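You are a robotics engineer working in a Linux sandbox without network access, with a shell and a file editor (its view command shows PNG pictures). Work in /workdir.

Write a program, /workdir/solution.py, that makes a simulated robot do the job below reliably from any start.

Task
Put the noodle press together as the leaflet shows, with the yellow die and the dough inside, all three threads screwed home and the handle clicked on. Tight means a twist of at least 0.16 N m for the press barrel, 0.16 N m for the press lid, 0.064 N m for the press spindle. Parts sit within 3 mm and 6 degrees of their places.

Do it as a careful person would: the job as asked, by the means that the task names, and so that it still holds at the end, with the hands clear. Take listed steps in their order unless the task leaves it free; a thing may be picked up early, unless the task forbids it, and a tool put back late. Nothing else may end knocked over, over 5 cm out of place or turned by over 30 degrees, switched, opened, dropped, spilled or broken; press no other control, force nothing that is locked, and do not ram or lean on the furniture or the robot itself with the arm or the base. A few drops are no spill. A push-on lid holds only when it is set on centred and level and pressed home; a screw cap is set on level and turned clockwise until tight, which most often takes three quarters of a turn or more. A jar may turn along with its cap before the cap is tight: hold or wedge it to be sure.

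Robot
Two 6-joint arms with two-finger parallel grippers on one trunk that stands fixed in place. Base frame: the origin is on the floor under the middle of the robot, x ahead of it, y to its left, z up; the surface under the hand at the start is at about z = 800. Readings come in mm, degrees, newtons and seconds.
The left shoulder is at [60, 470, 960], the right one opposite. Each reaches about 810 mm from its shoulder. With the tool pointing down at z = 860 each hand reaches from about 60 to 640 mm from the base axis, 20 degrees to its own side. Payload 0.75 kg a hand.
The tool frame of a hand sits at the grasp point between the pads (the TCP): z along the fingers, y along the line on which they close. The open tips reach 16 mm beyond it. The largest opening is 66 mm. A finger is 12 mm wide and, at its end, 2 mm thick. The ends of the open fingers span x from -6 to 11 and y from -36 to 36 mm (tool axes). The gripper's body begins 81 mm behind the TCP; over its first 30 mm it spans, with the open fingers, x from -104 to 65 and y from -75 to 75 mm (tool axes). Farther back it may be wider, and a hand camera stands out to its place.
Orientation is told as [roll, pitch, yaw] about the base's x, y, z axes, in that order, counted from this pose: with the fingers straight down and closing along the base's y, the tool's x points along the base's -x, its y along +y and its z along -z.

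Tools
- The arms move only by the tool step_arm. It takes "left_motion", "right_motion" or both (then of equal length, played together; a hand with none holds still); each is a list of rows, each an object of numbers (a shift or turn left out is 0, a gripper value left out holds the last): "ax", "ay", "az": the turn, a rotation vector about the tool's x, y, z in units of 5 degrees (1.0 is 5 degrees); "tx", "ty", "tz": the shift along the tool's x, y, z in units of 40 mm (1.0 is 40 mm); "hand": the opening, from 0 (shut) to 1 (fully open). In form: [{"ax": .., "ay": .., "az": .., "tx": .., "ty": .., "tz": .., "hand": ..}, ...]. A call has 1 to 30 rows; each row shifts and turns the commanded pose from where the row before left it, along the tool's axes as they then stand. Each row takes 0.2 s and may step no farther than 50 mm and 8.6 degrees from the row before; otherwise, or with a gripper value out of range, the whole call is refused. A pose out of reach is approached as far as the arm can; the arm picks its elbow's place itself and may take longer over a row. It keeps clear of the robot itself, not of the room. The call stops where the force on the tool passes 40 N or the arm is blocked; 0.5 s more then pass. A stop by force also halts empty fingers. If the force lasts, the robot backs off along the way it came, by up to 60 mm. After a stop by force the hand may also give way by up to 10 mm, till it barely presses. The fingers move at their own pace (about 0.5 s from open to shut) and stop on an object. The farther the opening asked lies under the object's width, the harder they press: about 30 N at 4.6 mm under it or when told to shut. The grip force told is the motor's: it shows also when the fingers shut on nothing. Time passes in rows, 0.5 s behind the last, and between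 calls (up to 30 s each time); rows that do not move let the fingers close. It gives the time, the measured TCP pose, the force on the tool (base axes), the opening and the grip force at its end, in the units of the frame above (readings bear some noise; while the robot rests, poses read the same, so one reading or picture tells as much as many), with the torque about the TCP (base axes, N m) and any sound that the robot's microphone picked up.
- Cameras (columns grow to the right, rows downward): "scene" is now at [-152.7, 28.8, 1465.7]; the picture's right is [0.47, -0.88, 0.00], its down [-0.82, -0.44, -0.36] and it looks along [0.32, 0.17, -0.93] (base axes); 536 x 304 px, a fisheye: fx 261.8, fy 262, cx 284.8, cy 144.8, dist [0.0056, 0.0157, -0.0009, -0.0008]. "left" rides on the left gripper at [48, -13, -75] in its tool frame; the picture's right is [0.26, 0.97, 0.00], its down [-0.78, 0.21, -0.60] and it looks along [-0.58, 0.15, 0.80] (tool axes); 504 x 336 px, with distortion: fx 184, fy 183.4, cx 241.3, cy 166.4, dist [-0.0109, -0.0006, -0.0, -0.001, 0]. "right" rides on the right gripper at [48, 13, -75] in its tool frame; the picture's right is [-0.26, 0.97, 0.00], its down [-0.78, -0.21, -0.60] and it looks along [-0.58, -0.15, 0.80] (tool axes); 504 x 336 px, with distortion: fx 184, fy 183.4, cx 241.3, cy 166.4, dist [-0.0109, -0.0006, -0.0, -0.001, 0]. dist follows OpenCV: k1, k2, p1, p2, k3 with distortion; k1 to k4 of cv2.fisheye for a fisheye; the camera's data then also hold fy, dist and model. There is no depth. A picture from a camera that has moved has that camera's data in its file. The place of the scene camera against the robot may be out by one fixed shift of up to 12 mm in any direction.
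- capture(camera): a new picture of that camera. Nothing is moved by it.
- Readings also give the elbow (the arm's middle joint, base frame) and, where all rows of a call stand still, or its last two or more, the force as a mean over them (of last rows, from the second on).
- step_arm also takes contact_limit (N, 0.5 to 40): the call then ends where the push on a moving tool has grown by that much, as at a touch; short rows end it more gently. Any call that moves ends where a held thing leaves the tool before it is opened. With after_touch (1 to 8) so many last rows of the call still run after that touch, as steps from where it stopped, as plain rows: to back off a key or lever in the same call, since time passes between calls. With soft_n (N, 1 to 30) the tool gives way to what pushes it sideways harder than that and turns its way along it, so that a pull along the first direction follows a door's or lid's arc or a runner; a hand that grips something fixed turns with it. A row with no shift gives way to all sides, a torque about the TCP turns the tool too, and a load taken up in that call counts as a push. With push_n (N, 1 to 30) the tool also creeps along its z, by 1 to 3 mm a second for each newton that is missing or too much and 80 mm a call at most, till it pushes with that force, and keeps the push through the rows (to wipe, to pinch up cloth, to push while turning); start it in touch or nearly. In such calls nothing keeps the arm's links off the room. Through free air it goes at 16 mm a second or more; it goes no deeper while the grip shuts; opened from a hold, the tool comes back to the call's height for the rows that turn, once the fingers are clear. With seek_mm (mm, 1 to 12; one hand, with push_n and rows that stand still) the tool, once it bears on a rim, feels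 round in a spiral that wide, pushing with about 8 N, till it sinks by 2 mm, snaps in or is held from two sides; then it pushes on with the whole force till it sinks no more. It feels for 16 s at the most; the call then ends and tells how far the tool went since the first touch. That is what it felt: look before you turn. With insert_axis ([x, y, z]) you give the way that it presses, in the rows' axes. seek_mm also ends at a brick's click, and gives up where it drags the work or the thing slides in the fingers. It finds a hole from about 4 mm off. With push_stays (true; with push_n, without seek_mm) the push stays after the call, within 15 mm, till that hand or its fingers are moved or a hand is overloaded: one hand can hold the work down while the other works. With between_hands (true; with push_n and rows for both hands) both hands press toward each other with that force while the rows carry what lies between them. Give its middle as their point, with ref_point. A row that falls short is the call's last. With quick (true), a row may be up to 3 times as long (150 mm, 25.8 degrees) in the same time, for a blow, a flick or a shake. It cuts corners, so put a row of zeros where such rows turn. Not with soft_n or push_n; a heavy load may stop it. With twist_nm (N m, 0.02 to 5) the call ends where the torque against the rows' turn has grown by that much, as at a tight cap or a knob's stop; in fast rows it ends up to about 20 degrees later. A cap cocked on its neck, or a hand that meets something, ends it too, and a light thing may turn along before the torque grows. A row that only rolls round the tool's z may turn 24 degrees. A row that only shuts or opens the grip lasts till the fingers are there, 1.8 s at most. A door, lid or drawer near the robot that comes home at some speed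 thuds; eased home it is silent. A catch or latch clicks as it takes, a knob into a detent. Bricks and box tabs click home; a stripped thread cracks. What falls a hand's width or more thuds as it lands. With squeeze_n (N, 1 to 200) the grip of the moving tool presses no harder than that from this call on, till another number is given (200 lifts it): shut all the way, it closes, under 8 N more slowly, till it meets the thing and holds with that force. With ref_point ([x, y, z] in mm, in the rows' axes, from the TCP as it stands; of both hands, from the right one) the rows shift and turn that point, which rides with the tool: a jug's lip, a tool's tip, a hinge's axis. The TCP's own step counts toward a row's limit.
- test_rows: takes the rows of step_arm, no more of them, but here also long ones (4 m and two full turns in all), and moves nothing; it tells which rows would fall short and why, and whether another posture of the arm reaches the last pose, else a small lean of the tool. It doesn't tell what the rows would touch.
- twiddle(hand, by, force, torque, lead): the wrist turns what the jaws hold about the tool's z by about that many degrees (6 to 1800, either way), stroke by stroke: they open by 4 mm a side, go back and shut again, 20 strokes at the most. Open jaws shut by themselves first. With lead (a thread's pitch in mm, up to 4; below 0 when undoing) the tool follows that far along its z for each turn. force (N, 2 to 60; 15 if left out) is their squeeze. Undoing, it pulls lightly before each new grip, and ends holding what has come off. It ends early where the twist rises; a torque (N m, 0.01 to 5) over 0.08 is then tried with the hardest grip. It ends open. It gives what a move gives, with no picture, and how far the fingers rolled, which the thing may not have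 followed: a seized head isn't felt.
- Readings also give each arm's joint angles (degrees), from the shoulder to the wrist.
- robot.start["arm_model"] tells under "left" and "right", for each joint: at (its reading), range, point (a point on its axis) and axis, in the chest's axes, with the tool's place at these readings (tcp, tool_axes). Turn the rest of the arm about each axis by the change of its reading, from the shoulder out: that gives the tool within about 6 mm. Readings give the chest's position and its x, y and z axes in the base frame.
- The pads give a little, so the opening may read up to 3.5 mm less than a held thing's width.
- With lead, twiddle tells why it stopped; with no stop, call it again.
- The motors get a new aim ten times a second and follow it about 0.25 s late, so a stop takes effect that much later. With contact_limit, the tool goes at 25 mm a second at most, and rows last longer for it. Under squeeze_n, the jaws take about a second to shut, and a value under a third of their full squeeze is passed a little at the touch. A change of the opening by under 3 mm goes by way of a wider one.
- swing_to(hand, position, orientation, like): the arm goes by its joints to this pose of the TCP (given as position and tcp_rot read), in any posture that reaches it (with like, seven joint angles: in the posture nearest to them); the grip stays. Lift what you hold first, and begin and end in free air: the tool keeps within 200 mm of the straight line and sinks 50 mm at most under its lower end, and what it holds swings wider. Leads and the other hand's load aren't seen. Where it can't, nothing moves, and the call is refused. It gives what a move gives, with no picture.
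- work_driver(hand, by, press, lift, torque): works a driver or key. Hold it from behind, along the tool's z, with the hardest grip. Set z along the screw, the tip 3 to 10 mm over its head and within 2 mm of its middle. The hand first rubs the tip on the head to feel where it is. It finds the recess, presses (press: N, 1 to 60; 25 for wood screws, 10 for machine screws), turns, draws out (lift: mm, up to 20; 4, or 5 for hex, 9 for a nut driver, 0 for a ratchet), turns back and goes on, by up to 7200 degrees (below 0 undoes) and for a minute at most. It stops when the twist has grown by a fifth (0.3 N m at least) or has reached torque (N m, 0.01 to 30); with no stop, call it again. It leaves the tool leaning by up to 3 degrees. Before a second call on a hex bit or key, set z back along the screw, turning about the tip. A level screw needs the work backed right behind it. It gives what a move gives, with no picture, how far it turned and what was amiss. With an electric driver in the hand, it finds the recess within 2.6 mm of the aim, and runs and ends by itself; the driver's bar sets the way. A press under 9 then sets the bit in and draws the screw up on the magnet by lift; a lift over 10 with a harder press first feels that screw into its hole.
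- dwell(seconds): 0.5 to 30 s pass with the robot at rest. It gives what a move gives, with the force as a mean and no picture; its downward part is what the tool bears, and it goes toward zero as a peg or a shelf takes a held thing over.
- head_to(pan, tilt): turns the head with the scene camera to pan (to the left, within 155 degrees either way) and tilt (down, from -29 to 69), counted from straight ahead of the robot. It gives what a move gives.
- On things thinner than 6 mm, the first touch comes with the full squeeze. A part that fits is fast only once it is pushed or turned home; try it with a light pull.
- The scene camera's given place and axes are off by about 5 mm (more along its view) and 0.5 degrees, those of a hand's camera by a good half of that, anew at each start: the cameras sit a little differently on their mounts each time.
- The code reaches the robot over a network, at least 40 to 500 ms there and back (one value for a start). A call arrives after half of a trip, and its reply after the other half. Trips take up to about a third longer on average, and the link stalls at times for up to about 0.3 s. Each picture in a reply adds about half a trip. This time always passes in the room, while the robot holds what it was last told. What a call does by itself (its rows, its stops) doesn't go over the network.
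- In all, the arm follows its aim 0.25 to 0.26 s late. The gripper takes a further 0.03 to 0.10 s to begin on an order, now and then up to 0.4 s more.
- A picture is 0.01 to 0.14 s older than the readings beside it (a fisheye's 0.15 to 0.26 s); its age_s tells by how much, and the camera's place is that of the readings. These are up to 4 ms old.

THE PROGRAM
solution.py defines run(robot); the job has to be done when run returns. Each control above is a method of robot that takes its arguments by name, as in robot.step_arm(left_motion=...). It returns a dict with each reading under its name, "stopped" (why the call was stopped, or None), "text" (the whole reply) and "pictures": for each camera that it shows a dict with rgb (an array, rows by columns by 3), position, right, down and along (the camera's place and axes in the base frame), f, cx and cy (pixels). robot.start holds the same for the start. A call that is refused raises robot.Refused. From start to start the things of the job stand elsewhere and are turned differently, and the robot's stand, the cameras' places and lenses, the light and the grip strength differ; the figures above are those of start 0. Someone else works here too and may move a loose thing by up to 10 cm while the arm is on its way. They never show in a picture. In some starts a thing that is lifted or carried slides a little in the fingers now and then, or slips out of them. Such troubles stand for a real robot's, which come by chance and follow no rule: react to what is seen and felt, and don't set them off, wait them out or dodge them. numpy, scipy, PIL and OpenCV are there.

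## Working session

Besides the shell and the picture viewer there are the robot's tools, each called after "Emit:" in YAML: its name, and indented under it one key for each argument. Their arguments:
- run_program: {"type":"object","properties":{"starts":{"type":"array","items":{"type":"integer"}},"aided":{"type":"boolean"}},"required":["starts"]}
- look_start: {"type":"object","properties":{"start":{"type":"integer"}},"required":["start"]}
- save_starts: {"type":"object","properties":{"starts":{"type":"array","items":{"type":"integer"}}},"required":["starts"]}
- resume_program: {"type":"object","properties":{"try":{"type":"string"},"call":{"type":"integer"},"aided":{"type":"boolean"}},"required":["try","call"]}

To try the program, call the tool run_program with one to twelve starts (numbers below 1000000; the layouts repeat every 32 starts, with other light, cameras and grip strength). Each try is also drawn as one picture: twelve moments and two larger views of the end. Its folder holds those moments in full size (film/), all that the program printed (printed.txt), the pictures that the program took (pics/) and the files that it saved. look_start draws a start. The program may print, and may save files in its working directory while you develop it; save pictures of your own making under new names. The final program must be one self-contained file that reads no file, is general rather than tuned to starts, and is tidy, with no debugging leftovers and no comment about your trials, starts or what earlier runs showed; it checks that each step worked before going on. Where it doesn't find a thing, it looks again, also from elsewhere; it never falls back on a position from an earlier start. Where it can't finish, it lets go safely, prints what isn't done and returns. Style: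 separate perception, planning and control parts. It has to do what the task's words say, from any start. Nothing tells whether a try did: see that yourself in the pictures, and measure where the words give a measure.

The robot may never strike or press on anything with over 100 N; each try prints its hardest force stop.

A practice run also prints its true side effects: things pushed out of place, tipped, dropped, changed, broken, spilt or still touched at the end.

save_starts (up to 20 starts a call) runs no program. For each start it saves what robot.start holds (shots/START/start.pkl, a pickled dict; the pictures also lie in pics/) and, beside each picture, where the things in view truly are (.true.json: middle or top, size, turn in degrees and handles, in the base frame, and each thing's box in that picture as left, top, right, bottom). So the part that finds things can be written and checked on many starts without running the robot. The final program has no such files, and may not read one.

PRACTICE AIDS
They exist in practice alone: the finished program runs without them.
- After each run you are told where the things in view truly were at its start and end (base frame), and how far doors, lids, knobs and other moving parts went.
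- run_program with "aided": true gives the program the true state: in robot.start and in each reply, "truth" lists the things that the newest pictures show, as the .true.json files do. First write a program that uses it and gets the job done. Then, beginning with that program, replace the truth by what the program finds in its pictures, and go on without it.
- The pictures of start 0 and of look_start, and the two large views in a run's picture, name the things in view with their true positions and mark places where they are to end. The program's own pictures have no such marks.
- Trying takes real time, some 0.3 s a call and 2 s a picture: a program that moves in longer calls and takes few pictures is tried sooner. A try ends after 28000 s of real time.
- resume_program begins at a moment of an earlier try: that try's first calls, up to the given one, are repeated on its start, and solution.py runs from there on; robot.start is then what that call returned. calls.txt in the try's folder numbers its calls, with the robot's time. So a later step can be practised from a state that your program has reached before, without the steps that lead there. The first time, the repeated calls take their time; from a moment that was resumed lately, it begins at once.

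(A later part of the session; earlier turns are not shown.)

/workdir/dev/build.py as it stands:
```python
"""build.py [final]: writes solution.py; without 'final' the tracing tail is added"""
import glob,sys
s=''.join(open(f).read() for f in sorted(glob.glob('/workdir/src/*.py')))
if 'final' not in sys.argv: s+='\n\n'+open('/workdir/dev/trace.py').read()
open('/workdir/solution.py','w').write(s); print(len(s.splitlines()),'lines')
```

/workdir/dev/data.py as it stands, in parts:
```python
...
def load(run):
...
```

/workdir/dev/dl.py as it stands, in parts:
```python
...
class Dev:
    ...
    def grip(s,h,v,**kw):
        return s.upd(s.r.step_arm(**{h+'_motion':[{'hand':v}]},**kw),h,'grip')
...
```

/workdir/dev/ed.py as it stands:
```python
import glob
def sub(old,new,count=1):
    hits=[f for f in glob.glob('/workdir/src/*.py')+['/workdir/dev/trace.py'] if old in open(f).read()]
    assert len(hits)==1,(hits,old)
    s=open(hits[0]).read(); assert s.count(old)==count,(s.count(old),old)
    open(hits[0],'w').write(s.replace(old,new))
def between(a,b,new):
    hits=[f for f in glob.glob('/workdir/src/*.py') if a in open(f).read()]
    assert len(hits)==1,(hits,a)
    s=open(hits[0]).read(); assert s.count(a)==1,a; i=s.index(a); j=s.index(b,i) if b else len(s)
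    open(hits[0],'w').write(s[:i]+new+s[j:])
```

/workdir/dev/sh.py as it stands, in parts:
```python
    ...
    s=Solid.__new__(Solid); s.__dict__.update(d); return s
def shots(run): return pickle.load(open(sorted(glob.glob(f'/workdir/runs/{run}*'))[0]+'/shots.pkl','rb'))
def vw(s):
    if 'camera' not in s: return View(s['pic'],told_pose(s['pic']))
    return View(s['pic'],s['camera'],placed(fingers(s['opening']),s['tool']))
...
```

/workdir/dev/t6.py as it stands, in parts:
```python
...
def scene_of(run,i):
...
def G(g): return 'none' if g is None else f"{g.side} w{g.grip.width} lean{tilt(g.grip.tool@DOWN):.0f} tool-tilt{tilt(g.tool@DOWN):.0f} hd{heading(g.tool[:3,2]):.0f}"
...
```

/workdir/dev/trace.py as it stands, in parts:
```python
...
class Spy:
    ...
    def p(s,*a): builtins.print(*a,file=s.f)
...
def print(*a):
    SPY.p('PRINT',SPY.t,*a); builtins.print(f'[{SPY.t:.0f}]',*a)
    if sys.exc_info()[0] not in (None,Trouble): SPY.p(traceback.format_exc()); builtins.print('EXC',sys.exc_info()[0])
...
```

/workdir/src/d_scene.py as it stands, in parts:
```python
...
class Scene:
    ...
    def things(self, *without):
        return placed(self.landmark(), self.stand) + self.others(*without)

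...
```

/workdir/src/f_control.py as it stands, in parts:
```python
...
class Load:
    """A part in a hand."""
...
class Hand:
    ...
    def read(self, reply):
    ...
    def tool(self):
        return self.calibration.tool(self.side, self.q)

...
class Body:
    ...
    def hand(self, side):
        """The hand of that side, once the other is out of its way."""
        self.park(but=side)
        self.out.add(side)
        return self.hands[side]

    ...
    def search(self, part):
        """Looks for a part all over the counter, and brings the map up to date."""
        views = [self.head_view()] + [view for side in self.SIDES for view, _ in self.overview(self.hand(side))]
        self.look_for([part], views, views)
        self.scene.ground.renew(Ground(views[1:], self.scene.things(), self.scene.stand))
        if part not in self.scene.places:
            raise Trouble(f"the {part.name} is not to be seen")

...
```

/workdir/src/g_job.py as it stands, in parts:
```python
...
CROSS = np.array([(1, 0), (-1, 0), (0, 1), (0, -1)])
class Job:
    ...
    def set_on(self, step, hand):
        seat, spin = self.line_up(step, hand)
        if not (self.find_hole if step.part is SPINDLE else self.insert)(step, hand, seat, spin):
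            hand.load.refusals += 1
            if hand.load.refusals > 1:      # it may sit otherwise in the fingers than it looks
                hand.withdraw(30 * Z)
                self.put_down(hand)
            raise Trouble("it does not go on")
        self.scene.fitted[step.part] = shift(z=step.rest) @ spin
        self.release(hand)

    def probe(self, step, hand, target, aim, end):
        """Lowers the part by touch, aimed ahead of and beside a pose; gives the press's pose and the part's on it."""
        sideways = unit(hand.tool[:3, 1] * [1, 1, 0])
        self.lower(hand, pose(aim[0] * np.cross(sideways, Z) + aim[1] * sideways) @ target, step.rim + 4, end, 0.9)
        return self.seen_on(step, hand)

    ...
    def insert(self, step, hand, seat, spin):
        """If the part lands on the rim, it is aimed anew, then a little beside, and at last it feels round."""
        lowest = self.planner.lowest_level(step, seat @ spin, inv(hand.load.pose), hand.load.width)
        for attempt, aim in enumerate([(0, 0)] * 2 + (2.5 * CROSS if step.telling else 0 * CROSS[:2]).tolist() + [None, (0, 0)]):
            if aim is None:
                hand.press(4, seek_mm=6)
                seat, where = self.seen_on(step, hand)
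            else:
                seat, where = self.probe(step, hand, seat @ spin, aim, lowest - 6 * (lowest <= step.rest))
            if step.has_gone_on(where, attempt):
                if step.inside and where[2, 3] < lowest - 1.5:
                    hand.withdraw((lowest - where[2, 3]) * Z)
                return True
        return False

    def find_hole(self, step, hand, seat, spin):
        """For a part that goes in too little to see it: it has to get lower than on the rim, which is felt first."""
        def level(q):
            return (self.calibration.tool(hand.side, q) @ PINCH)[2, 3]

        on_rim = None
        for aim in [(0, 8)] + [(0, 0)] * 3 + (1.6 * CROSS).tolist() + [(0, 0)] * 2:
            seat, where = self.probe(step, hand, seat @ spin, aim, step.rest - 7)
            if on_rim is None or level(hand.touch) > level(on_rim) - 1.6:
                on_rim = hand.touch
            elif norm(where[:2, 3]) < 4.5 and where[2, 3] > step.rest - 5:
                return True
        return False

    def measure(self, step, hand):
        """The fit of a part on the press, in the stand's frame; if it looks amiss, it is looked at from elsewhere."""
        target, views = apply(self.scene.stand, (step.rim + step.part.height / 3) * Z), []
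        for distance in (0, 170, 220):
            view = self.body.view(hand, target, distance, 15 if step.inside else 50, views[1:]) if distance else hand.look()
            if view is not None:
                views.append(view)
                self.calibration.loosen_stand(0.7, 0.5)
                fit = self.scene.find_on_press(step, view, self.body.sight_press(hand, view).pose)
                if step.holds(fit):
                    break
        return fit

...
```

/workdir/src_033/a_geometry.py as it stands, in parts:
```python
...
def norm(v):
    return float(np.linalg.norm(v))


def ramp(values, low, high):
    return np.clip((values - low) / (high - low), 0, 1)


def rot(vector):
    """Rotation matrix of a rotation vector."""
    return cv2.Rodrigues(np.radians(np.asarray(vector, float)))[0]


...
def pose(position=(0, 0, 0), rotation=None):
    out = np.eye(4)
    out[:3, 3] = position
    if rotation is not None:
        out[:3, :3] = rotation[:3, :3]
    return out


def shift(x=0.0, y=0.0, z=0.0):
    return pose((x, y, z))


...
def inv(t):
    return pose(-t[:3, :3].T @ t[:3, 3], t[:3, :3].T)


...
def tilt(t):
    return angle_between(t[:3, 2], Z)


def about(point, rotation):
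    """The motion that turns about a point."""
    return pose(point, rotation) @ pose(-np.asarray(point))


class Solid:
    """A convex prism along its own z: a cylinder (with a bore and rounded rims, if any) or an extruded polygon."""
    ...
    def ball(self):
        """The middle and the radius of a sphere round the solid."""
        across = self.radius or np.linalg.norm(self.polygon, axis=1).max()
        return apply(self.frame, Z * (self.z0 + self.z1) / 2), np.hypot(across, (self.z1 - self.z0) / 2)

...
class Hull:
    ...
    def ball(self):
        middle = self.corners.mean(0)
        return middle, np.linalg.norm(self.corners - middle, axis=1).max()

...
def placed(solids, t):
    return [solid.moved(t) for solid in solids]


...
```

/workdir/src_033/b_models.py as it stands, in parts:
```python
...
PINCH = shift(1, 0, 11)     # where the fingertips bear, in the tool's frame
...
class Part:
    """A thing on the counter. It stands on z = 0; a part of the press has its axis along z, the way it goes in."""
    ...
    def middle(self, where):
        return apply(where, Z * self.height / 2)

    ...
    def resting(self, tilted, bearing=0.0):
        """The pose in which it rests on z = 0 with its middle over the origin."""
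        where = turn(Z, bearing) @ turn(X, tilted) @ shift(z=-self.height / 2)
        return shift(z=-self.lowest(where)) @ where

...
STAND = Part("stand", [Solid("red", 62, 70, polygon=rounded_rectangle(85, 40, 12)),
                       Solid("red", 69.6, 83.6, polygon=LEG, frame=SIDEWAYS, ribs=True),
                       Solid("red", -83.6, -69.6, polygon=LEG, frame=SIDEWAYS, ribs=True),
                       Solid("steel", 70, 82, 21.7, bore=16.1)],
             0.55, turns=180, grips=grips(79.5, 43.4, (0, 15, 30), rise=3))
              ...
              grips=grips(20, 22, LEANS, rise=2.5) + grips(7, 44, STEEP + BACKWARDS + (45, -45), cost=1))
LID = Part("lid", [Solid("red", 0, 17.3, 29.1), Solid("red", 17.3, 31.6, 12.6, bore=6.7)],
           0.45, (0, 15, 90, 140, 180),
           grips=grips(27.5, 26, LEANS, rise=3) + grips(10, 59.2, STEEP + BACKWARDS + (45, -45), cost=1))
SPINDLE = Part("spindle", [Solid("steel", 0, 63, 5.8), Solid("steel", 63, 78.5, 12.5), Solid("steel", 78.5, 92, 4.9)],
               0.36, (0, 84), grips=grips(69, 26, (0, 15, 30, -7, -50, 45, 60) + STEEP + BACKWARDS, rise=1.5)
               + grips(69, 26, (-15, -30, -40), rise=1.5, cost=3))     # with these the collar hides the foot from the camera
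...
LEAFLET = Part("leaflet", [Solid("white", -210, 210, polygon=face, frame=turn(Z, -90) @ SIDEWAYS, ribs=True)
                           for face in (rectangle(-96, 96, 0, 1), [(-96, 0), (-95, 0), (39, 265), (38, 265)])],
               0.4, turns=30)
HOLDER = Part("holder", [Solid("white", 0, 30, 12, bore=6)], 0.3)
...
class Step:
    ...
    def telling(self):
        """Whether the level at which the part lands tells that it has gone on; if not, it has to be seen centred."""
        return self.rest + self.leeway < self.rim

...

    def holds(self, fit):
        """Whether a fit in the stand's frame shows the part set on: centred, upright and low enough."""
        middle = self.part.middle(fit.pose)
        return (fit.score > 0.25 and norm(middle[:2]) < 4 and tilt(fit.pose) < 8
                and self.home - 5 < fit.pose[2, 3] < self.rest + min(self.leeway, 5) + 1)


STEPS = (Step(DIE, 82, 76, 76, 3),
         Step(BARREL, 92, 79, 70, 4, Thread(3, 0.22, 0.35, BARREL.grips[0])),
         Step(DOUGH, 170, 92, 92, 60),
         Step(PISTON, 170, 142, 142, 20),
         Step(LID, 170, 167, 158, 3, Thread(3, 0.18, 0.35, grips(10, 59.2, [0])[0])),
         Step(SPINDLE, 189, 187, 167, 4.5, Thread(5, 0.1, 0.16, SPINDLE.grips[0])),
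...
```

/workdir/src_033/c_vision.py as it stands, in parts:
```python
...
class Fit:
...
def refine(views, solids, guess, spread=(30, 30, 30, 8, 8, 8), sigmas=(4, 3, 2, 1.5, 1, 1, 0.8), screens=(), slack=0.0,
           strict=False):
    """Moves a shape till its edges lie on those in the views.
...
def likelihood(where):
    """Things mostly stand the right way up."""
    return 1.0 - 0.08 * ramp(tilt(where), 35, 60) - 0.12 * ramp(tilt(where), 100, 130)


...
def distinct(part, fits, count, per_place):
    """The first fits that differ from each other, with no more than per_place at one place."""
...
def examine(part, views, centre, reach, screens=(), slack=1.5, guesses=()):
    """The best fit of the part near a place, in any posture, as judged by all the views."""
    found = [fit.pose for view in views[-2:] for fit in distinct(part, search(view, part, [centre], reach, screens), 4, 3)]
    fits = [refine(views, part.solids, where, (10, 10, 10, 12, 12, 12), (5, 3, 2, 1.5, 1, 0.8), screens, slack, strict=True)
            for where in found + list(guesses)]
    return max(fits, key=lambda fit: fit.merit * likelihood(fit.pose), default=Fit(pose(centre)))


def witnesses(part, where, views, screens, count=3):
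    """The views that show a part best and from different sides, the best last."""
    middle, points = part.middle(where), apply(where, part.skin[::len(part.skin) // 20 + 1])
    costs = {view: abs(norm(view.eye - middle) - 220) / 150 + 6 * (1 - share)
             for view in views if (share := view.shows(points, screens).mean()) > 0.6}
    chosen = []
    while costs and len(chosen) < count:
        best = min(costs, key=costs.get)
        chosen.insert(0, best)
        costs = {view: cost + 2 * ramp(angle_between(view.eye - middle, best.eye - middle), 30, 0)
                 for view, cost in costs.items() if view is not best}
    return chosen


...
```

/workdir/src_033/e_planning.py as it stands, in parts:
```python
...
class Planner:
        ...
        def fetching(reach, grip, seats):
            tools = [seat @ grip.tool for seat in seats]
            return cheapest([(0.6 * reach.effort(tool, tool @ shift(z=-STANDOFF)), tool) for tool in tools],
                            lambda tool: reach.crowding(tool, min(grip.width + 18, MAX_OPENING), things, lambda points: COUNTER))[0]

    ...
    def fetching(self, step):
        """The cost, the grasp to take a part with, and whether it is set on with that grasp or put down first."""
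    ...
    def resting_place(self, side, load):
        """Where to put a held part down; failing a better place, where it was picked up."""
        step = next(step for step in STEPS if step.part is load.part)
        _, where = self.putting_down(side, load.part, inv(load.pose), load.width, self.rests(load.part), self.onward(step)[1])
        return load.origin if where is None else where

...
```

View /workdir/dev/m.png

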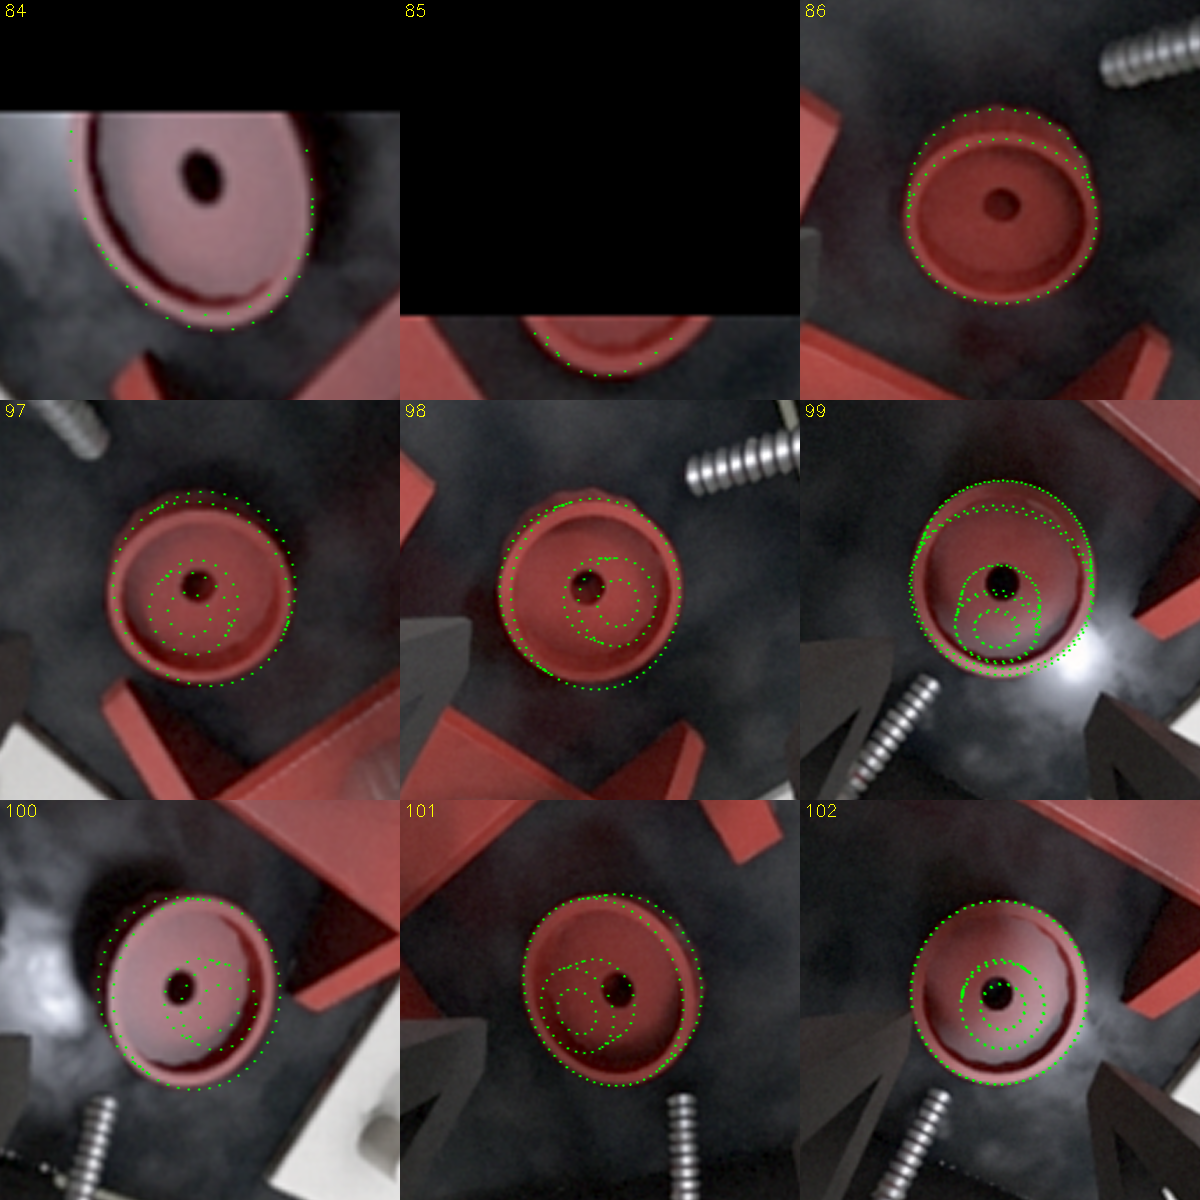

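```bash
cd /workdir; python3 - <<'E'
import re,glob,numpy as np
for part in ('spindle','lid'):
  out=[]
  for f in sorted(glob.glob('/workdir/runs/03[0-9]_start*/log.txt')):
    t=open(f).read()
    for m in re.finditer(r'> set_on %s(.*?)(> release|PRINT)'%part,t,re.S):
        z=[float(x.split()[-1]) for x in re.findall(r'lower .*?touch\[(.*?)\]',m.group(1))]
        if len(z)>1: out.append(','.join(f'{-d:.1f}' for d in np.diff(z))+('' if m.group(2)[0]=='>' else 'X'))
  print(part,' | '.join(out))
E
sed -n '/^class Outline/,/^def find_edges/p' src/c_vision.py; sed -n '/^def likelihood/,/^def /p' src/c_vision.py
```

```text
spindle 2.4 | 2.2 | -64.8,2.4 | 2.5 | 2.4,-2.3,2.5,-2.3,-0.3,0.2,2.3,-2.8,2.3X | 2.3 | 2.5 | -0.0,2.7 | 2.3 | 2.6 | 2.5 | 2.9 | 2.3 | 2.3 | 2.3 | 2.4 | 0.1,2.7 | 1.9 | 0.7,0.3,0.4,2.4 | 1.9 | 2.6 | 2.9 | 2.9 | 2.5 | 2.5 | 2.3 | 2.6 | 2.5 | 2.3 | 7.5 | 0.1,0.2,-0.3,0.1,1.9 | 2.5 | 2.2 | -0.3,2.7 | 3.0 | 3.0 | -0.0,-0.0,-0.0,2.3 | 2.5 | 2.8 | 2.4 | 2.9 | 2.3 | 0.4,2.4 | 2.3 | 2.8
lid -0.0 | 3.0 | 0.5 | 2.0,-0.0 | 0.1 | -0.8 | 2.2 | -3.4,-0.0 | -2.8 | -0.6,3.2 | 0.4,0.3 | -0.4
class Outline:
    """Visible edge samples of a shape in a view."""
    points: np.ndarray      # in the shape's own frame
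    uv: np.ndarray
    normals: np.ndarray     # in the picture, leading off the solid
    inside: np.ndarray      # index of the solid seen on the inner side
    outside: np.ndarray     # and on the outer side; -1 is the background
    share: float            # how much of the outline is in sight

    def __len__(self):
        return len(self.uv)

    @property
    def weights(self):
        """Edges against the background count most, edges within the shape may well not show."""
        return np.where(self.outside < 0, 1.0, 0.4)


def outline(view, solids, where, screens=(), pixels=3.0, whole=False):
    """The shape's edges; with whole, also those that are hidden by other things or out of the picture."""
    eye = apply(inv(where), view.eye)
    spacing = pixels * max(norm(eye - solids[0].ball[0]), 70) / view.focal[0]
    edges = [np.concatenate(column) for column in zip(*(solid.edges(eye, spacing) for solid in solids))]
    facing = np.min([solid.entry(eye, edges[0], -0.15) for solid in solids], 0) > 0.999
    seen = facing if whole else facing & view.shows(apply(where, edges[0]), screens)
    points, tangents, outward, rounding = (column[seen] for column in edges)
    across = unit(np.cross(tangents, points - eye))
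    across *= np.where((across * outward).sum(1) < 0, -1, 1)[:, None]
    across *= 0.7 * np.linalg.norm(points - eye, axis=1)[:, None] / view.focal[0]
    entries = np.array([solid.entry(eye, np.vstack([points - across, points + across])) for solid in solids])
    hit = np.where(np.isfinite(entries.min(0)), entries.argmin(0), -1)
    points = points + rounding
    uv, along, off = view.project(apply(where, np.array([points, points + 0.1 * tangents, points + across])))
    normals = unit((along - uv)[:, ::-1] * [1, -1])
    normals *= np.where(((off - uv) * normals).sum(1) < 0, -1, 1)[:, None]
    return Outline(points, uv, normals, hit[:len(points)], hit[len(points):], seen.sum() / max(facing.sum(), 1))


def find_edges(view, uv, normals, sigma):
def likelihood(where):
    """Things mostly stand the right way up."""
    return 1.0 - 0.08 * ramp(tilt(where), 35, 60) - 0.12 * ramp(tilt(where), 100, 130)


def search(view, part, centres, reach, screens=()):
```

```bash
cd /workdir; python3 - <<'E'
import sys; sys.path.insert(0,'/workdir/dev')
from ed import *
between('    def find_hole(','    def measure(','''    def find_hole(self, step, hand, seat, spin):
        """For a part that goes on too little to see it: it has to get lower than on the rim, which is felt first."""
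        def level(q):
            return (self.calibration.tool(hand.side, q) @ PINCH)[2, 3]

        on_rim, depth = None, step.rim - step.rest
        for attempt, aim in enumerate([(0, 0)] * 2 + (1.6 * CROSS).tolist() + [(0, 0)] + (3 * CROSS).tolist()):
            if on_rim is None:
                seat, _ = self.probe(step, hand, seat @ spin, (0, 8), step.rest - 7)
                on_rim = hand.touch
            seat, where = self.probe(step, hand, seat @ spin, aim, step.rest - 7)
            drop = level(on_rim) - level(hand.touch)
            if drop > max(0.75 * depth - 0.2 * attempt, 1.6) and norm(where[:2, 3]) < 5 and where[2, 3] > step.rest - 5.5:
                return True
            on_rim = hand.touch if drop < 0.8 else None
        return False

''')
sub('(self.find_hole if step.part is SPINDLE else self.insert)','(self.find_hole if step.shallow else self.insert)')
sub('(2.5 * CROSS if step.telling else 0 * CROSS[:2]).tolist()','(2.5 * CROSS).tolist()')
between('    @property\n    def telling(','    def holds(','''    @property
    def shallow(self):
        """Whether it goes on too little for the camera to tell."""
        return self.rim - self.rest < 4

    def has_gone_on(self, where, attempt):
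        """Whether a part in the hand may be let go at that pose on the press; the fingers may keep it from going all the way."""
        wedged = attempt > 1 and not self.inside and norm(where[:2, 3]) < 1.3 and where[2, 3] < self.rim - 0.7
        return wedged or where[2, 3] < self.rest + self.leeway

''')
sub('tilt(fit.pose) < 8\n','tilt(fit.pose) < (4.2 if self.thread else 8)\n')
E
cat > dev/t7.py <<'E'
from t6 import *
sc,pl,S=scene_of('033_start112',86)
sc.fitted.pop(LID,None)
for step,xy in((STEPS[4],(277,124)),(STEPS[4],(260,230)),(STEPS[4],(480,100)),(STEPS[4],(330,20)),(STEPS[3],(260,230)),(STEPS[3],(480,100))):
    part=step.part; keep=dict(sc.places); fit=dict(sc.fitted); sc.fitted.pop(part,None)
    sc.places[part]=shift(*xy,800)@part.resting(180)
    for k in range(3):
        t=time.process_time(); c,g,d=pl.fetching(step); print(part.name,xy,round(c,1),G(g),d,round(time.process_time()-t))
        if g is None or d: break
        w=pl.resting_place(g.side,Load(part,inv(g.grip.tool),g.grip.width,g.where)); print('   down at',part.middle(w).round(),round(tilt(w))); sc.places[part]=w
    sc.places=keep; sc.fitted=fit
E
cd dev; python3 build.py; OMP_NUM_THREADS=1 python3 t7.py
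```

```text
2624 lines
lid (277, 124) inf none True 9
lid (260, 230) 13.8 left w59.2 lean135 tool-tilt45 hd-60 False 10
   down at [336. 392. 839.] 90
lid (260, 230) 2.9 left w59.2 lean45 tool-tilt45 hd75 True 3
lid (480, 100) 10.9 left w59.2 lean140 tool-tilt40 hd-120 False 10
   down at [336. 392. 839.] 90
lid (480, 100) 3.7 left w59.2 lean60 tool-tilt33 hd156 True 31
lid (330, 20) 11.3 right w59.2 lean140 tool-tilt40 hd120 False 12
   down at [360. -16. 839.] 90
lid (330, 20) 4.0 left w59.2 lean60 tool-tilt30 hd-45 True 46
piston (260, 230) 19.9 left w44 lean140 tool-tilt40 hd-60 False 13
   down at [348. 332. 832.] 90
piston (260, 230) 3.9 left w22 lean60 tool-tilt30 hd150 False 26
   down at [348. 452. 822.] 0
piston (260, 230) 0.2 left w22 lean0 tool-tilt0 hd0 True 3
piston (480, 100) 11.1 left w44 lean140 tool-tilt40 hd-120 False 13
   down at [348. 332. 832.] 90
piston (480, 100) 3.9 left w22 lean60 tool-tilt30 hd150 False 27
   down at [348. 452. 822.] 0
piston (480, 100) 0.2 left w22 lean0 tool-tilt0 hd0 True 2
```

```bash
cd /workdir; sed -n '/^class Solid/,/^class Hull/p' src/a_geometry.py
```

```text
class Solid:
    """A convex prism along its own z: a cylinder (with a bore and rounded rims, if any) or an extruded polygon."""

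    def __init__(self, colour, z0, z1, radius=0.0, bore=0.0, polygon=None, frame=None, ribs=False, fillet=0.0):
        self.colour, self.z0, self.z1, self.radius, self.bore, self.fillet = colour, z0, z1, radius, bore, fillet
        self.frame = np.eye(4) if frame is None else frame
        self.to_own = inv(self.frame)
        self.ribs = ribs
        self.polygon = None if polygon is None else np.array(polygon, float)
        if polygon is not None:
            self.sides = np.roll(self.polygon, -1, 0) - self.polygon
            self.normals = unit(self.sides[:, ::-1] * [1, -1])
            self.levels = (self.normals * self.polygon).sum(1)

    @cached_property
    def ball(self):
        """The middle and the radius of a sphere round the solid."""
        across = self.radius or np.linalg.norm(self.polygon, axis=1).max()
        return apply(self.frame, Z * (self.z0 + self.z1) / 2), np.hypot(across, (self.z1 - self.z0) / 2)

    def _loop(self, spacing, radius):
        """Points round the cross-section, and the outward normals there."""
        if self.polygon is None:
            count = max(10, int(2 * np.pi * radius / spacing))
            angles = np.arange(count) * 2 * np.pi / count
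            normals = np.column_stack([np.cos(angles), np.sin(angles)])
            return normals * radius, normals
        lengths = np.linalg.norm(self.sides, axis=1)
        ends = np.cumsum(lengths)
        along = np.arange(spacing / 2, ends[-1], spacing)
        side = np.searchsorted(ends, along)
        share = 1 - (ends[side] - along) / lengths[side]
        return self.polygon[side] + self.sides[side] * share[:, None], self.normals[side]

    def edges(self, eye, spacing):
        """Edge samples as seen from the eye: points, tangents, ways off the solid, and shifts due to rounding."""
        eye = apply(self.to_own, eye)
        found = []
        for radius, side in ((self.radius, 1), (self.bore, -1))[:2 if self.bore else 1]:
            xy, normals = self._loop(spacing, radius)
            flat = np.zeros(len(xy))
            tangents = np.column_stack([-normals[:, 1], normals[:, 0], flat])
            for z, up in ((self.z0, -1), (self.z1, 1)):
                points = np.column_stack([xy, flat + z])
                outward = np.column_stack([side * normals, flat + (up if side > 0 else 0)])
                rounding = np.zeros_like(points)
                if self.fillet and side > 0:
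                    across = unit(np.cross(tangents, points - eye))
                    share = (across * outward).sum(1, keepdims=True)
                    rounding = self.fillet * (np.where(np.abs(share) > 1, across * np.sign(share), unit(outward)) - outward)
                found.append((points, tangents, outward, rounding))
        if self.polygon is not None:
            corners = self.polygon if self.ribs else []
            outward = unit(self.normals + np.roll(self.normals, 1, 0))
        elif norm(eye[:2]) > self.radius:
            spread = np.arccos(self.radius / norm(eye[:2]))
            angles = np.arctan2(eye[1], eye[0]) + np.array([spread, -spread])
            outward = np.column_stack([np.cos(angles), np.sin(angles)])
            corners = outward * self.radius
        else:
            corners = outward = []
        length = self.z1 - self.z0 - 2 * self.fillet
        count = max(1, int(length / spacing))
        ladder = np.outer(self.z0 + self.fillet + (np.arange(count) + 0.5) * length / count, Z)
        for corner, out in zip(corners, outward):
            found.append((ladder + [*corner, 0], 0 * ladder + Z, 0 * ladder + [*out, 0], 0 * ladder))
        points, *directions = (np.concatenate(column) for column in zip(*found))
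        return apply(self.frame, points), *(direction @ self.frame[:3, :3].T for direction in directions)

    def entry(self, eye, points, margin=0.0, hollow=False):
        """Where the rays from the eye through the points enter (1 is at the point; inf is a miss)."""
        eye = apply(self.to_own, eye)
        rays = apply(self.to_own, points) - eye
        normals, levels = np.array([Z, -Z]), np.array([self.z1, -self.z0])
        if self.polygon is not None:
            normals = np.vstack([normals, np.c_[self.normals, np.zeros(len(self.normals))]])
            levels = np.concatenate([levels, self.levels])
        slope = rays @ normals.T
        slope[np.abs(slope) < 1e-9] = 1e-9
        cross = (levels + margin - normals @ eye) / slope
        near = np.maximum(np.where(slope < 0, cross, 0).max(1), 0)
        far = np.where(slope > 0, cross, np.inf).min(1)
        if self.polygon is None:
            a = np.maximum((rays[:, :2] ** 2).sum(1), 1e-9)
            middle = -(rays[:, :2] @ eye[:2]) / a
            outer, inner = (np.sqrt(np.maximum(middle ** 2 - (eye[:2] @ eye[:2] - radius ** 2) / a, 0))
                            for radius in (self.radius + margin, self.bore))
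            near, far = np.maximum(near, middle - outer), np.minimum(far, middle + outer)
            if hollow:
                near = np.where(np.abs(near - middle) < inner, middle + inner, near)
        return np.where(near < far, near, np.inf)

    def distance(self, points):
        """Signed distance of the points from the solid (exact enough near it)."""
        own = apply(self.to_own, points)
        if self.polygon is None:
            radial = np.hypot(own[:, 0], own[:, 1])
            across = np.maximum(radial - self.radius, self.bore - radial if self.bore else -np.inf)
        else:
            across = (own[:, :2] @ self.normals.T - self.levels).max(1)
        along = np.maximum(own[:, 2] - self.z1, self.z0 - own[:, 2])
        return np.where((across > 0) & (along > 0), np.hypot(across, along), np.maximum(across, along))

    def skin(self, spacing):
        """Points on the side faces and the ends."""
        xy, _ = self._loop(spacing, self.radius)
        middle = xy.mean(0)
        heights = np.linspace(self.z0, self.z1, max(2, int((self.z1 - self.z0) / spacing) + 1))
        layers = [np.c_[xy, np.full(len(xy), z)] for z in heights]
        layers += [np.c_[(xy[::2] + middle) / 2, np.full(len(xy[::2]), z)] for z in (self.z0, self.z1)]
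        return apply(self.frame, np.vstack(layers))

    def moved(self, t):
        return Solid(self.colour, self.z0, self.z1, self.radius, self.bore, self.polygon, t @ self.frame, self.ribs,
                     self.fillet)


class Hull:
```

```bash
cd /workdir; cat > dev/t7.py <<'E'
from t6 import *
sc,pl,S=scene_of('033_start112',86)
sc.fitted.pop(LID,None)
L2=Part("lid", LID.solids+[Solid("red",0,1,25.6)],LID.sure,LID.tilts,grips=LID.grips)
L3=Part("lid", LID.solids+[Solid("red",0,1,25.6),Solid("red",0,1,24.8)],LID.sure,LID.tilts,grips=LID.grips)
for idx in ((86,),(97,98),(100,101),(103,104),(106,107),(109,110)):
    vs=[vw(S[i]) for i in idx]; scr=sc.things(LID); out=[]
    for P in (LID,L2,L3):
        up=refine(vs,P.solids,shift(277,124,818),(10,10,10,12,12,12),(5,3,2,1.5,1,.8),scr,1.5,strict=True)
        dn=refine(vs,P.solids,shift(277,124,800)@P.resting(180),(10,10,10,12,12,12),(5,3,2,1.5,1,.8),scr,1.5,strict=True)
        f=examine(P,vs,np.array([277,124,818.]),60,scr)
        out.append(f"up {up.score:.2f} {up.merit:.0f} dn {dn.score:.2f} {dn.merit:.0f} -> t{tilt(f.pose):.0f}")
    print(idx,' | '.join(out))
E
cd dev; OMP_NUM_THREADS=1 python3 t7.py; sed -n '/^def search(/,/^def examine/p' ../src/c_vision.py
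```

```text
(86,) up 0.77 29 dn 0.96 40 -> t5 | up 0.77 29 dn 0.96 62 -> t5 | up 0.77 29 dn 0.95 84 -> t5
(97, 98) up 0.77 67 dn 0.95 95 -> t17 | up 0.77 67 dn 0.94 144 -> t17 | up 0.77 67 dn 0.93 187 -> t17
(100, 101) up 0.73 70 dn 0.86 87 -> t11 | up 0.73 70 dn 0.82 118 -> t11 | up 0.73 70 dn 0.78 142 -> t11
(103, 104) up 0.71 65 dn 0.86 86 -> t10 | up 0.71 65 dn 0.85 128 -> t10 | up 0.71 65 dn 0.78 140 -> t10
(106, 107) up 0.75 65 dn 0.93 92 -> t10 | up 0.75 65 dn 0.88 122 -> t10 | up 0.75 65 dn 0.91 183 -> t10
(109, 110) up 0.75 68 dn 0.90 94 -> t12 | up 0.75 68 dn 0.89 139 -> t12 | up 0.75 68 dn 0.88 184 -> t12
def search(view, part, centres, reach, screens=()):
    """Tries the part's postures at all places within reach of the centres; gives fits, the best first."""
    distance = np.median([norm(centre - view.eye) for centre in centres])
    scale = min(1.0, distance / view.focal[0] / 2.4)
    clear = 1 - view.covered(view.screens + list(screens))

    def shrunk(image):
        small = cv2.resize(image, None, fx=scale, fy=scale, interpolation=cv2.INTER_AREA)
        return cv2.copyMakeBorder(small, *[BORDER] * 4, cv2.BORDER_CONSTANT, value=0)

    def small(uv):
        return np.round((uv + 0.5) * scale - 0.5 + BORDER).astype(int)

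    lab = cv2.resize(view.lab, None, fx=scale, fy=scale, interpolation=cv2.INTER_AREA)
    grain = cv2.copyMakeBorder(edge_directions(lab, 2.0), *[BORDER] * 4, cv2.BORDER_CONSTANT, value=0)
    maps = [grain @ np.float32(direction) * shrunk(clear) for direction in COMPASS]
    maps = np.array(maps + [shrunk(view.colours[solid.colour] * clear) for solid in part.solids])
    found = []
    for centre in centres:
        corners = small(view.project(centre + reach * np.array([X + Y, X - Y, Y - X, -X - Y]) + Z * part.height / 3))
        low, high = np.maximum(corners.min(0), BORDER), np.minimum(corners.max(0), np.array(maps.shape[:0:-1]) - BORDER)
        if (high - low).min() < 2 or maps[12:, low[1] - 6:high[1] + 6, low[0] - 6:high[0] + 6].max((1, 2)).min() < 0.4:
            continue
        windows = np.lib.stride_tricks.sliding_window_view(maps, tuple(high - low)[::-1], axis=(1, 2))
        limit = np.array(windows.shape[2:0:-1]) - 1
        for posture in part.postures:
            where = pose(centre) @ posture
            line = outline(view, part.solids, where, pixels=2 / scale, whole=True)
            middle = view.project(part.middle(where))
            on, inner = (np.clip(small(uv) - small(middle) + low, 0, limit)
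                         for uv in (line.uv, line.uv - line.normals * 1.3 / scale))
            bins = np.round(np.arctan2(line.normals[:, 1], line.normals[:, 0]) * 12 / np.pi).astype(int) % 12
            edges = np.tensordot(np.float32(line.weights / line.weights.sum()), windows[bins, on[:, 1], on[:, 0]], 1)
            votes = edges * windows[12 + line.inside[::2].clip(0), inner[::2, 1], inner[::2, 0]].mean(0)
            peak = np.array(np.unravel_index(votes.argmax(), votes.shape)[::-1]) + low
            place = view.on_level(middle + (peak - small(middle)) / scale, part.middle(where)[2])
            found.append(Fit(pose(place - part.middle(where)) @ where, votes.max() * likelihood(where)))
    return sorted(found, key=lambda fit: -fit.score)


def distinct(part, fits, count, per_place):
    """The first fits that differ from each other, with no more than per_place at one place."""
    kept = []
    for fit in fits:
        near = [other for other in kept if norm(part.middle(other.pose) - part.middle(fit.pose)) < 22]
        if len(near) < per_place and all(angle_between(other.pose[:3, 2], fit.pose[:3, 2]) > 14 for other in near):
            kept.append(fit)
            if len(kept) == count:
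                break
    return kept


def examine(part, views, centre, reach, screens=(), slack=1.5, guesses=()):
```

```bash
cd /workdir; python3 - <<'E'
import sys; sys.path.insert(0,'/workdir/dev')
from ed import *
between('def examine(','def witnesses(','''def examine(part, views, centre, reach, screens=(), slack=1.5, guesses=()):
    """The best fit of the part near a place, in any posture, as judged by all the views."""
    def fitted(where):
        return refine(views, part.solids, where, (10, 10, 10, 12, 12, 12), (5, 3, 2, 1.5, 1, 0.8), screens, slack, strict=True)

    def merit(fit):
        return fit.merit * likelihood(fit.pose)

    found = [fit.pose for view in views[-2:] for fit in distinct(part, search(view, part, [centre], reach, screens), 4, 3)]
    best = max(map(fitted, found + list(guesses)), key=merit, default=Fit(pose(centre)))
    if best.score and 180 in part.tilts:        # turned over about its widest piece, it has much the same outline
        widest = max(part.solids, key=lambda solid: solid.ball[1])
        best = max(best, fitted(best.pose @ about(widest.ball[0], rot(X * 180))), key=merit)
    return best


''')
sub('''Solid("red", 17.3, 31.6, 12.6, bore=6.7)],''','''Solid("red", 17.3, 31.6, 12.6, bore=6.7), Solid("red", 0, 1, 25.6)],''')
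E
cat > dev/t7.py <<'E'
from sh import *
import multiprocessing as mp
def work(d):
    S=pickle.load(open(d+'/shots.pkl','rb')); P={**PART,'leaflet':LEAFLET,'holder':HOLDER}; out=[]
    for i,s in enumerate(S):
        if i<22 or not s['fits'] or s['fits'][-1][0] not in('die','lid','piston','handle') or s.get('load') or 'camera' not in s or S[i-1]['cam']!=s['cam']: continue
        n,_,w=s['fits'][-1]; part=P[n]; where=s['camera']@w
        if where[2,3]>860 or n not in s['places'] or n in s['fitted']: continue
        if i+1<len(S) and S[i+1]['fits'] and S[i+1]['fits'][-1][0]==n: continue
        tr=[t for t in s.get('truth') or [] if n in t['name'] and (n!='die' or 'yellow' in t['name']) and 'kettle' not in t['name']]
        if not tr or norm(part.middle(where)-tr[0]['centre'])>30: continue
        scr=placed(STAND.solids,s['stand'])+[x for k,w in s['places'].items() if k!=n for x in placed(P[k].solids,w)]
        vs=[vw(S[i-1]),vw(s)]; f=lambda w: refine(vs, part.solids, w, (10, 10, 10, 12, 12, 12), (5, 3, 2, 1.5, 1, 0.8), scr, 1.5, strict=True)
        a=f(where); b=f(a.pose@about(max(part.solids,key=lambda s:s.ball[1]).ball[0],rot(X*180)))
        out.append((n,round(b.merit*likelihood(b.pose)/max(a.merit*likelihood(a.pose),1e-3),2),round(tilt(a.pose)),tr[0]['tilt'],d.split('/')[-1][2:].replace('start',''),i))
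    return out
with mp.Pool(2) as p: R=sum(p.map(work,sorted(glob.glob('/workdir/runs/03[1-3]_start*'))),[])
for n in('die','lid','piston','handle'):
    r=sorted([x for x in R if x[0]==n],key=lambda x:-x[1]); print(n,len(r),[x[1:] for x in r[:9]])
E
cd dev; python3 build.py; OMP_NUM_THREADS=1 python3 t7.py | sed 's/np.float64//g'
```

```text
2632 lines
die 48 [((11.59), 3, 0, '1_30', 71), ((9.21), 5, 0, '1_30', 82), ((6.23), 3, 0, '1_30', 60), ((0.95), 2, 0, '3_114', 22), ((0.89), 3, 0, '1_30', 127), ((0.87), 2, 0, '2_74', 22), ((0.85), 2, 0, '1_30', 49), ((0.85), 2, 0, '1_30', 116), ((0.85), 4, 0, '1_5', 24)]
lid 51 [((1.56), 9, 180, '3_112', 110), ((1.54), 3, 180, '3_112', 107), ((1.53), 8, 180, '3_112', 104), ((1.51), 9, 180, '3_112', 101), ((1.38), 11, 180, '3_112', 98), ((1.01), 1, 0, '1_20', 80), ((0.97), 1, 0, '2_72', 63), ((0.94), 1, 0, '3_113', 67), ((0.93), 2, 0, '1_27', 63)]
piston 37 [((0.84), 21, 0, '1_20', 70), ((0.81), 18, 17, '2_77', 55), ((0.74), 0, 0, '3_105', 60), ((0.73), 1, 0, '3_128', 78), ((0.69), 1, 0, '3_125', 57), ((0.67), 1, 0, '2_77', 70), ((0.66), 0, 0, '1_5', 57), ((0.66), 1, 0, '2_64', 72), ((0.66), 0, 1, '3_102', 56)]
handle 59 [((0.87), 5, 0, '1_23', 113), ((0.48), 6, 0, '3_117', 99), ((0.43), 1, 0, '1_25', 107), ((0.42), 7, 0, '3_113', 104), ((0.4), 1, 0, '1_29', 113), ((0.39), 1, 0, '1_25', 118), ((0.39), 0, 0, '3_122', 103), ((0.37), 2, 0, '3_114', 111), ((0.36), 16, 0, '2_65', 113)]
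```

```bash
cd /workdir; python3 - <<'E'
import sys; sys.path.insert(0,'/workdir/dev')
from ed import *
sub('- 0.12 * ramp(tilt(where), 100, 130)','- 0.24 * ramp(tilt(where), 100, 150)')
between('''        middle = self.part.middle(fit.pose)
        return (fit.score''','''                and self.home - 5''','''        least, lean = (0.4, 4.2) if self.thread else (0.25, 8)
        return (fit.score > least and norm(self.part.middle(fit.pose)[:2]) < 4 and tilt(fit.pose) < lean
''')
E
python3 dev/build.py; sed -n '/> screw spindle/,/> carry_out handle/p' runs/033_start102/log.txt | grep "twist\|track\|find_on\|PRINT" | cut -c1-220;  sed -n '/> screw barrel/,/PRINT/p' runs/033_start105/log.txt | cut -c1-200 | tail -22
```

```text
2632 lines
track spindle d[ 0.5 -1.   0.2] T[ 407  185 1033] t0 y162 z187 
  #425 814.5 step {'left_mo': 30, 'twist_n': 0.1} [406.7, 182.1, 1064.2] [2.1, 0.6, -163.9] F [2.2, -1.5, 4.9] T [0.13, 0.1, 0.02] o 24.3 32.8  
track spindle d[-0.1 -0.2  0.7] T[ 407  185 1029] t0 y-89 z183 
  #431 828.1 step {'left_mo': 30, 'twist_n': 0.1} [406.3, 182.1, 1060.2] [2.2, 0.4, -163.8] F [0.6, -0.1, 0.0] T [0.16, 0.22, 0.02] o 24.8 33.0  
track spindle d[ 0.2  0.  -0.6] T[ 407  185 1026] t0 y20 z180 
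  #437 841.6 step {'left_mo': 30, 'twist_n': 0.1} [406.5, 181.6, 1057.0] [2.2, 0.6, -164.8] F [-0.4, 1.9, 3.0] T [0.02, 0.18, -0.01] o 24.7 33.2  
track spindle d[-0.2 -0.1  0.4] T[ 407  185 1022] t0 y127 z176 
  #444 855.4 step {'left_mo': 30, 'twist_n': 0.1} [407.2, 182.1, 1052.6] [1.8, 0.4, -163.3] F [1.7, 0.7, -0.5] T [0.09, 0.11, 0.03] o 24.5 32.9  
track spindle d[ 0.1  0.1 -0.4] T[ 407  185 1019] t0 y-121 z173 
  #452 870.2 step {'left_mo': 30, 'twist_n': 0.1} [407.1, 181.9, 1048.9] [2.1, 0.2, -163.5] F [1.5, 0.3, 2.2] T [0.33, 0.26, 0.03] o 24.8 33.2  
track spindle d[ 0.1 -0.5  0.4] T[ 407  185 1015] t0 y-12 z169 
  #461 885.5 step {'left_mo': 30, 'twist_n': 0.1} [407.2, 183.9, 1046.7] [1.2, -1.1, -112.0] F [0.9, -1.0, 5.7] T [0.02, 0.11, -0.14] o 24.5 32.8 stopped in row 25 (left hand): the torque grew by the amount asked; the co
track spindle d[ 0.3 -0.5 -0.6] T[ 407  185 1013] t0 y148 z167 
  #475 907.5 step {'left_mo': 30, 'twist_n': 0.16} [405.8, 181.3, 1048.4] [-1.3, 2.0, 85.7] F [1.4, -1.4, 5.5] T [0.13, 0.27, 0.06] o 24.8 33.6 stopped in row 4 (left hand): the torque grew by the amount asked; the comma
find_on_press spindle s0.69 sh0.86 [  0.2   0.1 170. ] t0.7 T[ 407  185 1013] t0 y146 z167 
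PRINT 910.3 spindle: it binds before it is home
find_on_press spindle s0.74 sh0.87 [ -0.3  -0.  169.9] t1.3 T[ 407  185 1013] t0 y146 z167 
track spindle d[ 0.4 -0.2 -3.6] T[ 407  185 1013] t0 y146 z167 
  #495 930.5 step {'left_mo': 30, 'twist_n': 0.1} [405.8, 179.8, 1047.6] [-1.1, 1.5, 86.1] F [2.0, -2.3, 6.3] T [0.15, 0.22, -0.17] o 24.8 33.3 stopped in row 2 (left hand): the torque grew by the amount asked; the comma
track spindle d[ 0.2 -0.5 -0.5] T[ 407  185 1013] t0 y150 z167 
  #509 949.0 step {'left_mo': 30, 'twist_n': 0.16} [406.0, 180.5, 1048.2] [-1.1, 1.6, 82.8] F [2.0, -1.4, 4.6] T [0.16, 0.19, -0.08] o 24.8 33.3 stopped in row 8 (left hand): the torque grew by the amount asked; the comm
find_on_press spindle s0.70 sh0.86 [  0.4  -0.  169. ] t0.8 T[ 407  185 1013] t0 y146 z167 
  #567 1183.7 step {'right_m': 1} [303.8, 126.7, 1087.0] [87.1, 3.6, -47.1] F [-0.8, -3.3, -0.3] T [0.0, -0.04, -0.05] o 14.4 32.8  
  #568 1185.6 step {'right_m': 7, 'contact': 4} [303.4, 126.7, 1082.2] [87.7, 2.7, -46.9] F [-0.6, -0.2, 1.8] T [-0.01, -0.18, -0.05] o 14.4 32.5 stopped in row 5 (right hand): the force on the tool c
  #569 1187.0 step {'right_m': 2} [306.3, 125.5, 1075.3] [86.8, 3.6, -47.7] F [-0.9, -0.4, 0.4] T [0.03, -0.09, -0.03] o 14.4 32.7  
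bears False z1074.3 
  #570 1189.0 step {'right_m': 3, 'contact': 4} [306.3, 126.2, 1073.3] [87.4, 3.2, -47.1] F [0.0, -1.3, 0.1] T [-0.07, -0.07, -0.13] o 14.4 32.8 stopped in row 3 (right hand): the force on the tool ch
  #571 1190.0 step {'right_m': 1} [306.2, 126.2, 1071.6] [86.9, 2.7, -47.1] F [-1.1, -3.1, 4.6] T [-0.09, -0.09, -0.02] o 14.4 33.2  
bears False z1070.6 
  #572 1191.3 step {'right_m': 2, 'contact': 4} [306.3, 126.4, 1071.2] [87.9, 3.8, -47.0] F [0.0, -1.4, 6.4] T [-0.19, 0.01, -0.01] o 14.4 32.7  
lower 245.7 (to 242) miss[ 1.8 -0.2] touch[ 318.   132.8 1069.7] 
  #573 capture right 134
refit_held handle s0.69 sh0.65 d[-0.   0.4  0.1 -0.2  0.2 -0.7] [ 337.1  113.5 1061.8] t1 T[ 333  119 1063] t8 y133 z245 
find_press s0.83 sh0.13 d[-0.4  2.  -1.9  0.5 -0.   1.1] at[338.1 114.3] y-91.6 T[334 120 841] t0 y-91 z0 
sight rel[  0.9  -0.3 246.1] t0.8 
> release 
  #574 1193.5 step {'right_m': 1} [305.8, 126.6, 1065.4] [87.2, 4.3, -47.2] F [0.3, -1.0, 5.1] T [0.0, -0.11, 0.06] o 23.3 2.7  {'heard': 'snap'}
  #575 1195.1 step {'right_m': 4} [273.3, 95.4, 1067.1] [86.9, 4.9, -47.0] F [1.1, 5.2, -1.6] T [-0.04, 0.04, 0.02] o 22.3 0.0  
  #576 capture right 135
find_press s0.82 sh0.36 d[-0.3  0.3  0.6  0.   0.1  0.4] at[338.  114.2] y-91.5 T[334 120 841] t0 y-91 z0 
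find_on_press handle s0.86 sh0.57 [ -0.3   0.6 244.1] t0.2 T[ 334  120 1061] t0 y133 z245 
route 3 
  #577 1203.2 step {'right_m': 28} [268.9, -466.1, 1128.6] [1.5, -1.0, -2.4] F [2.2, 0.4, 1.8] T [0.01, -0.1, 0.03] o 22.3 0.1  
PRINT 1203.2 The press is put together.
```

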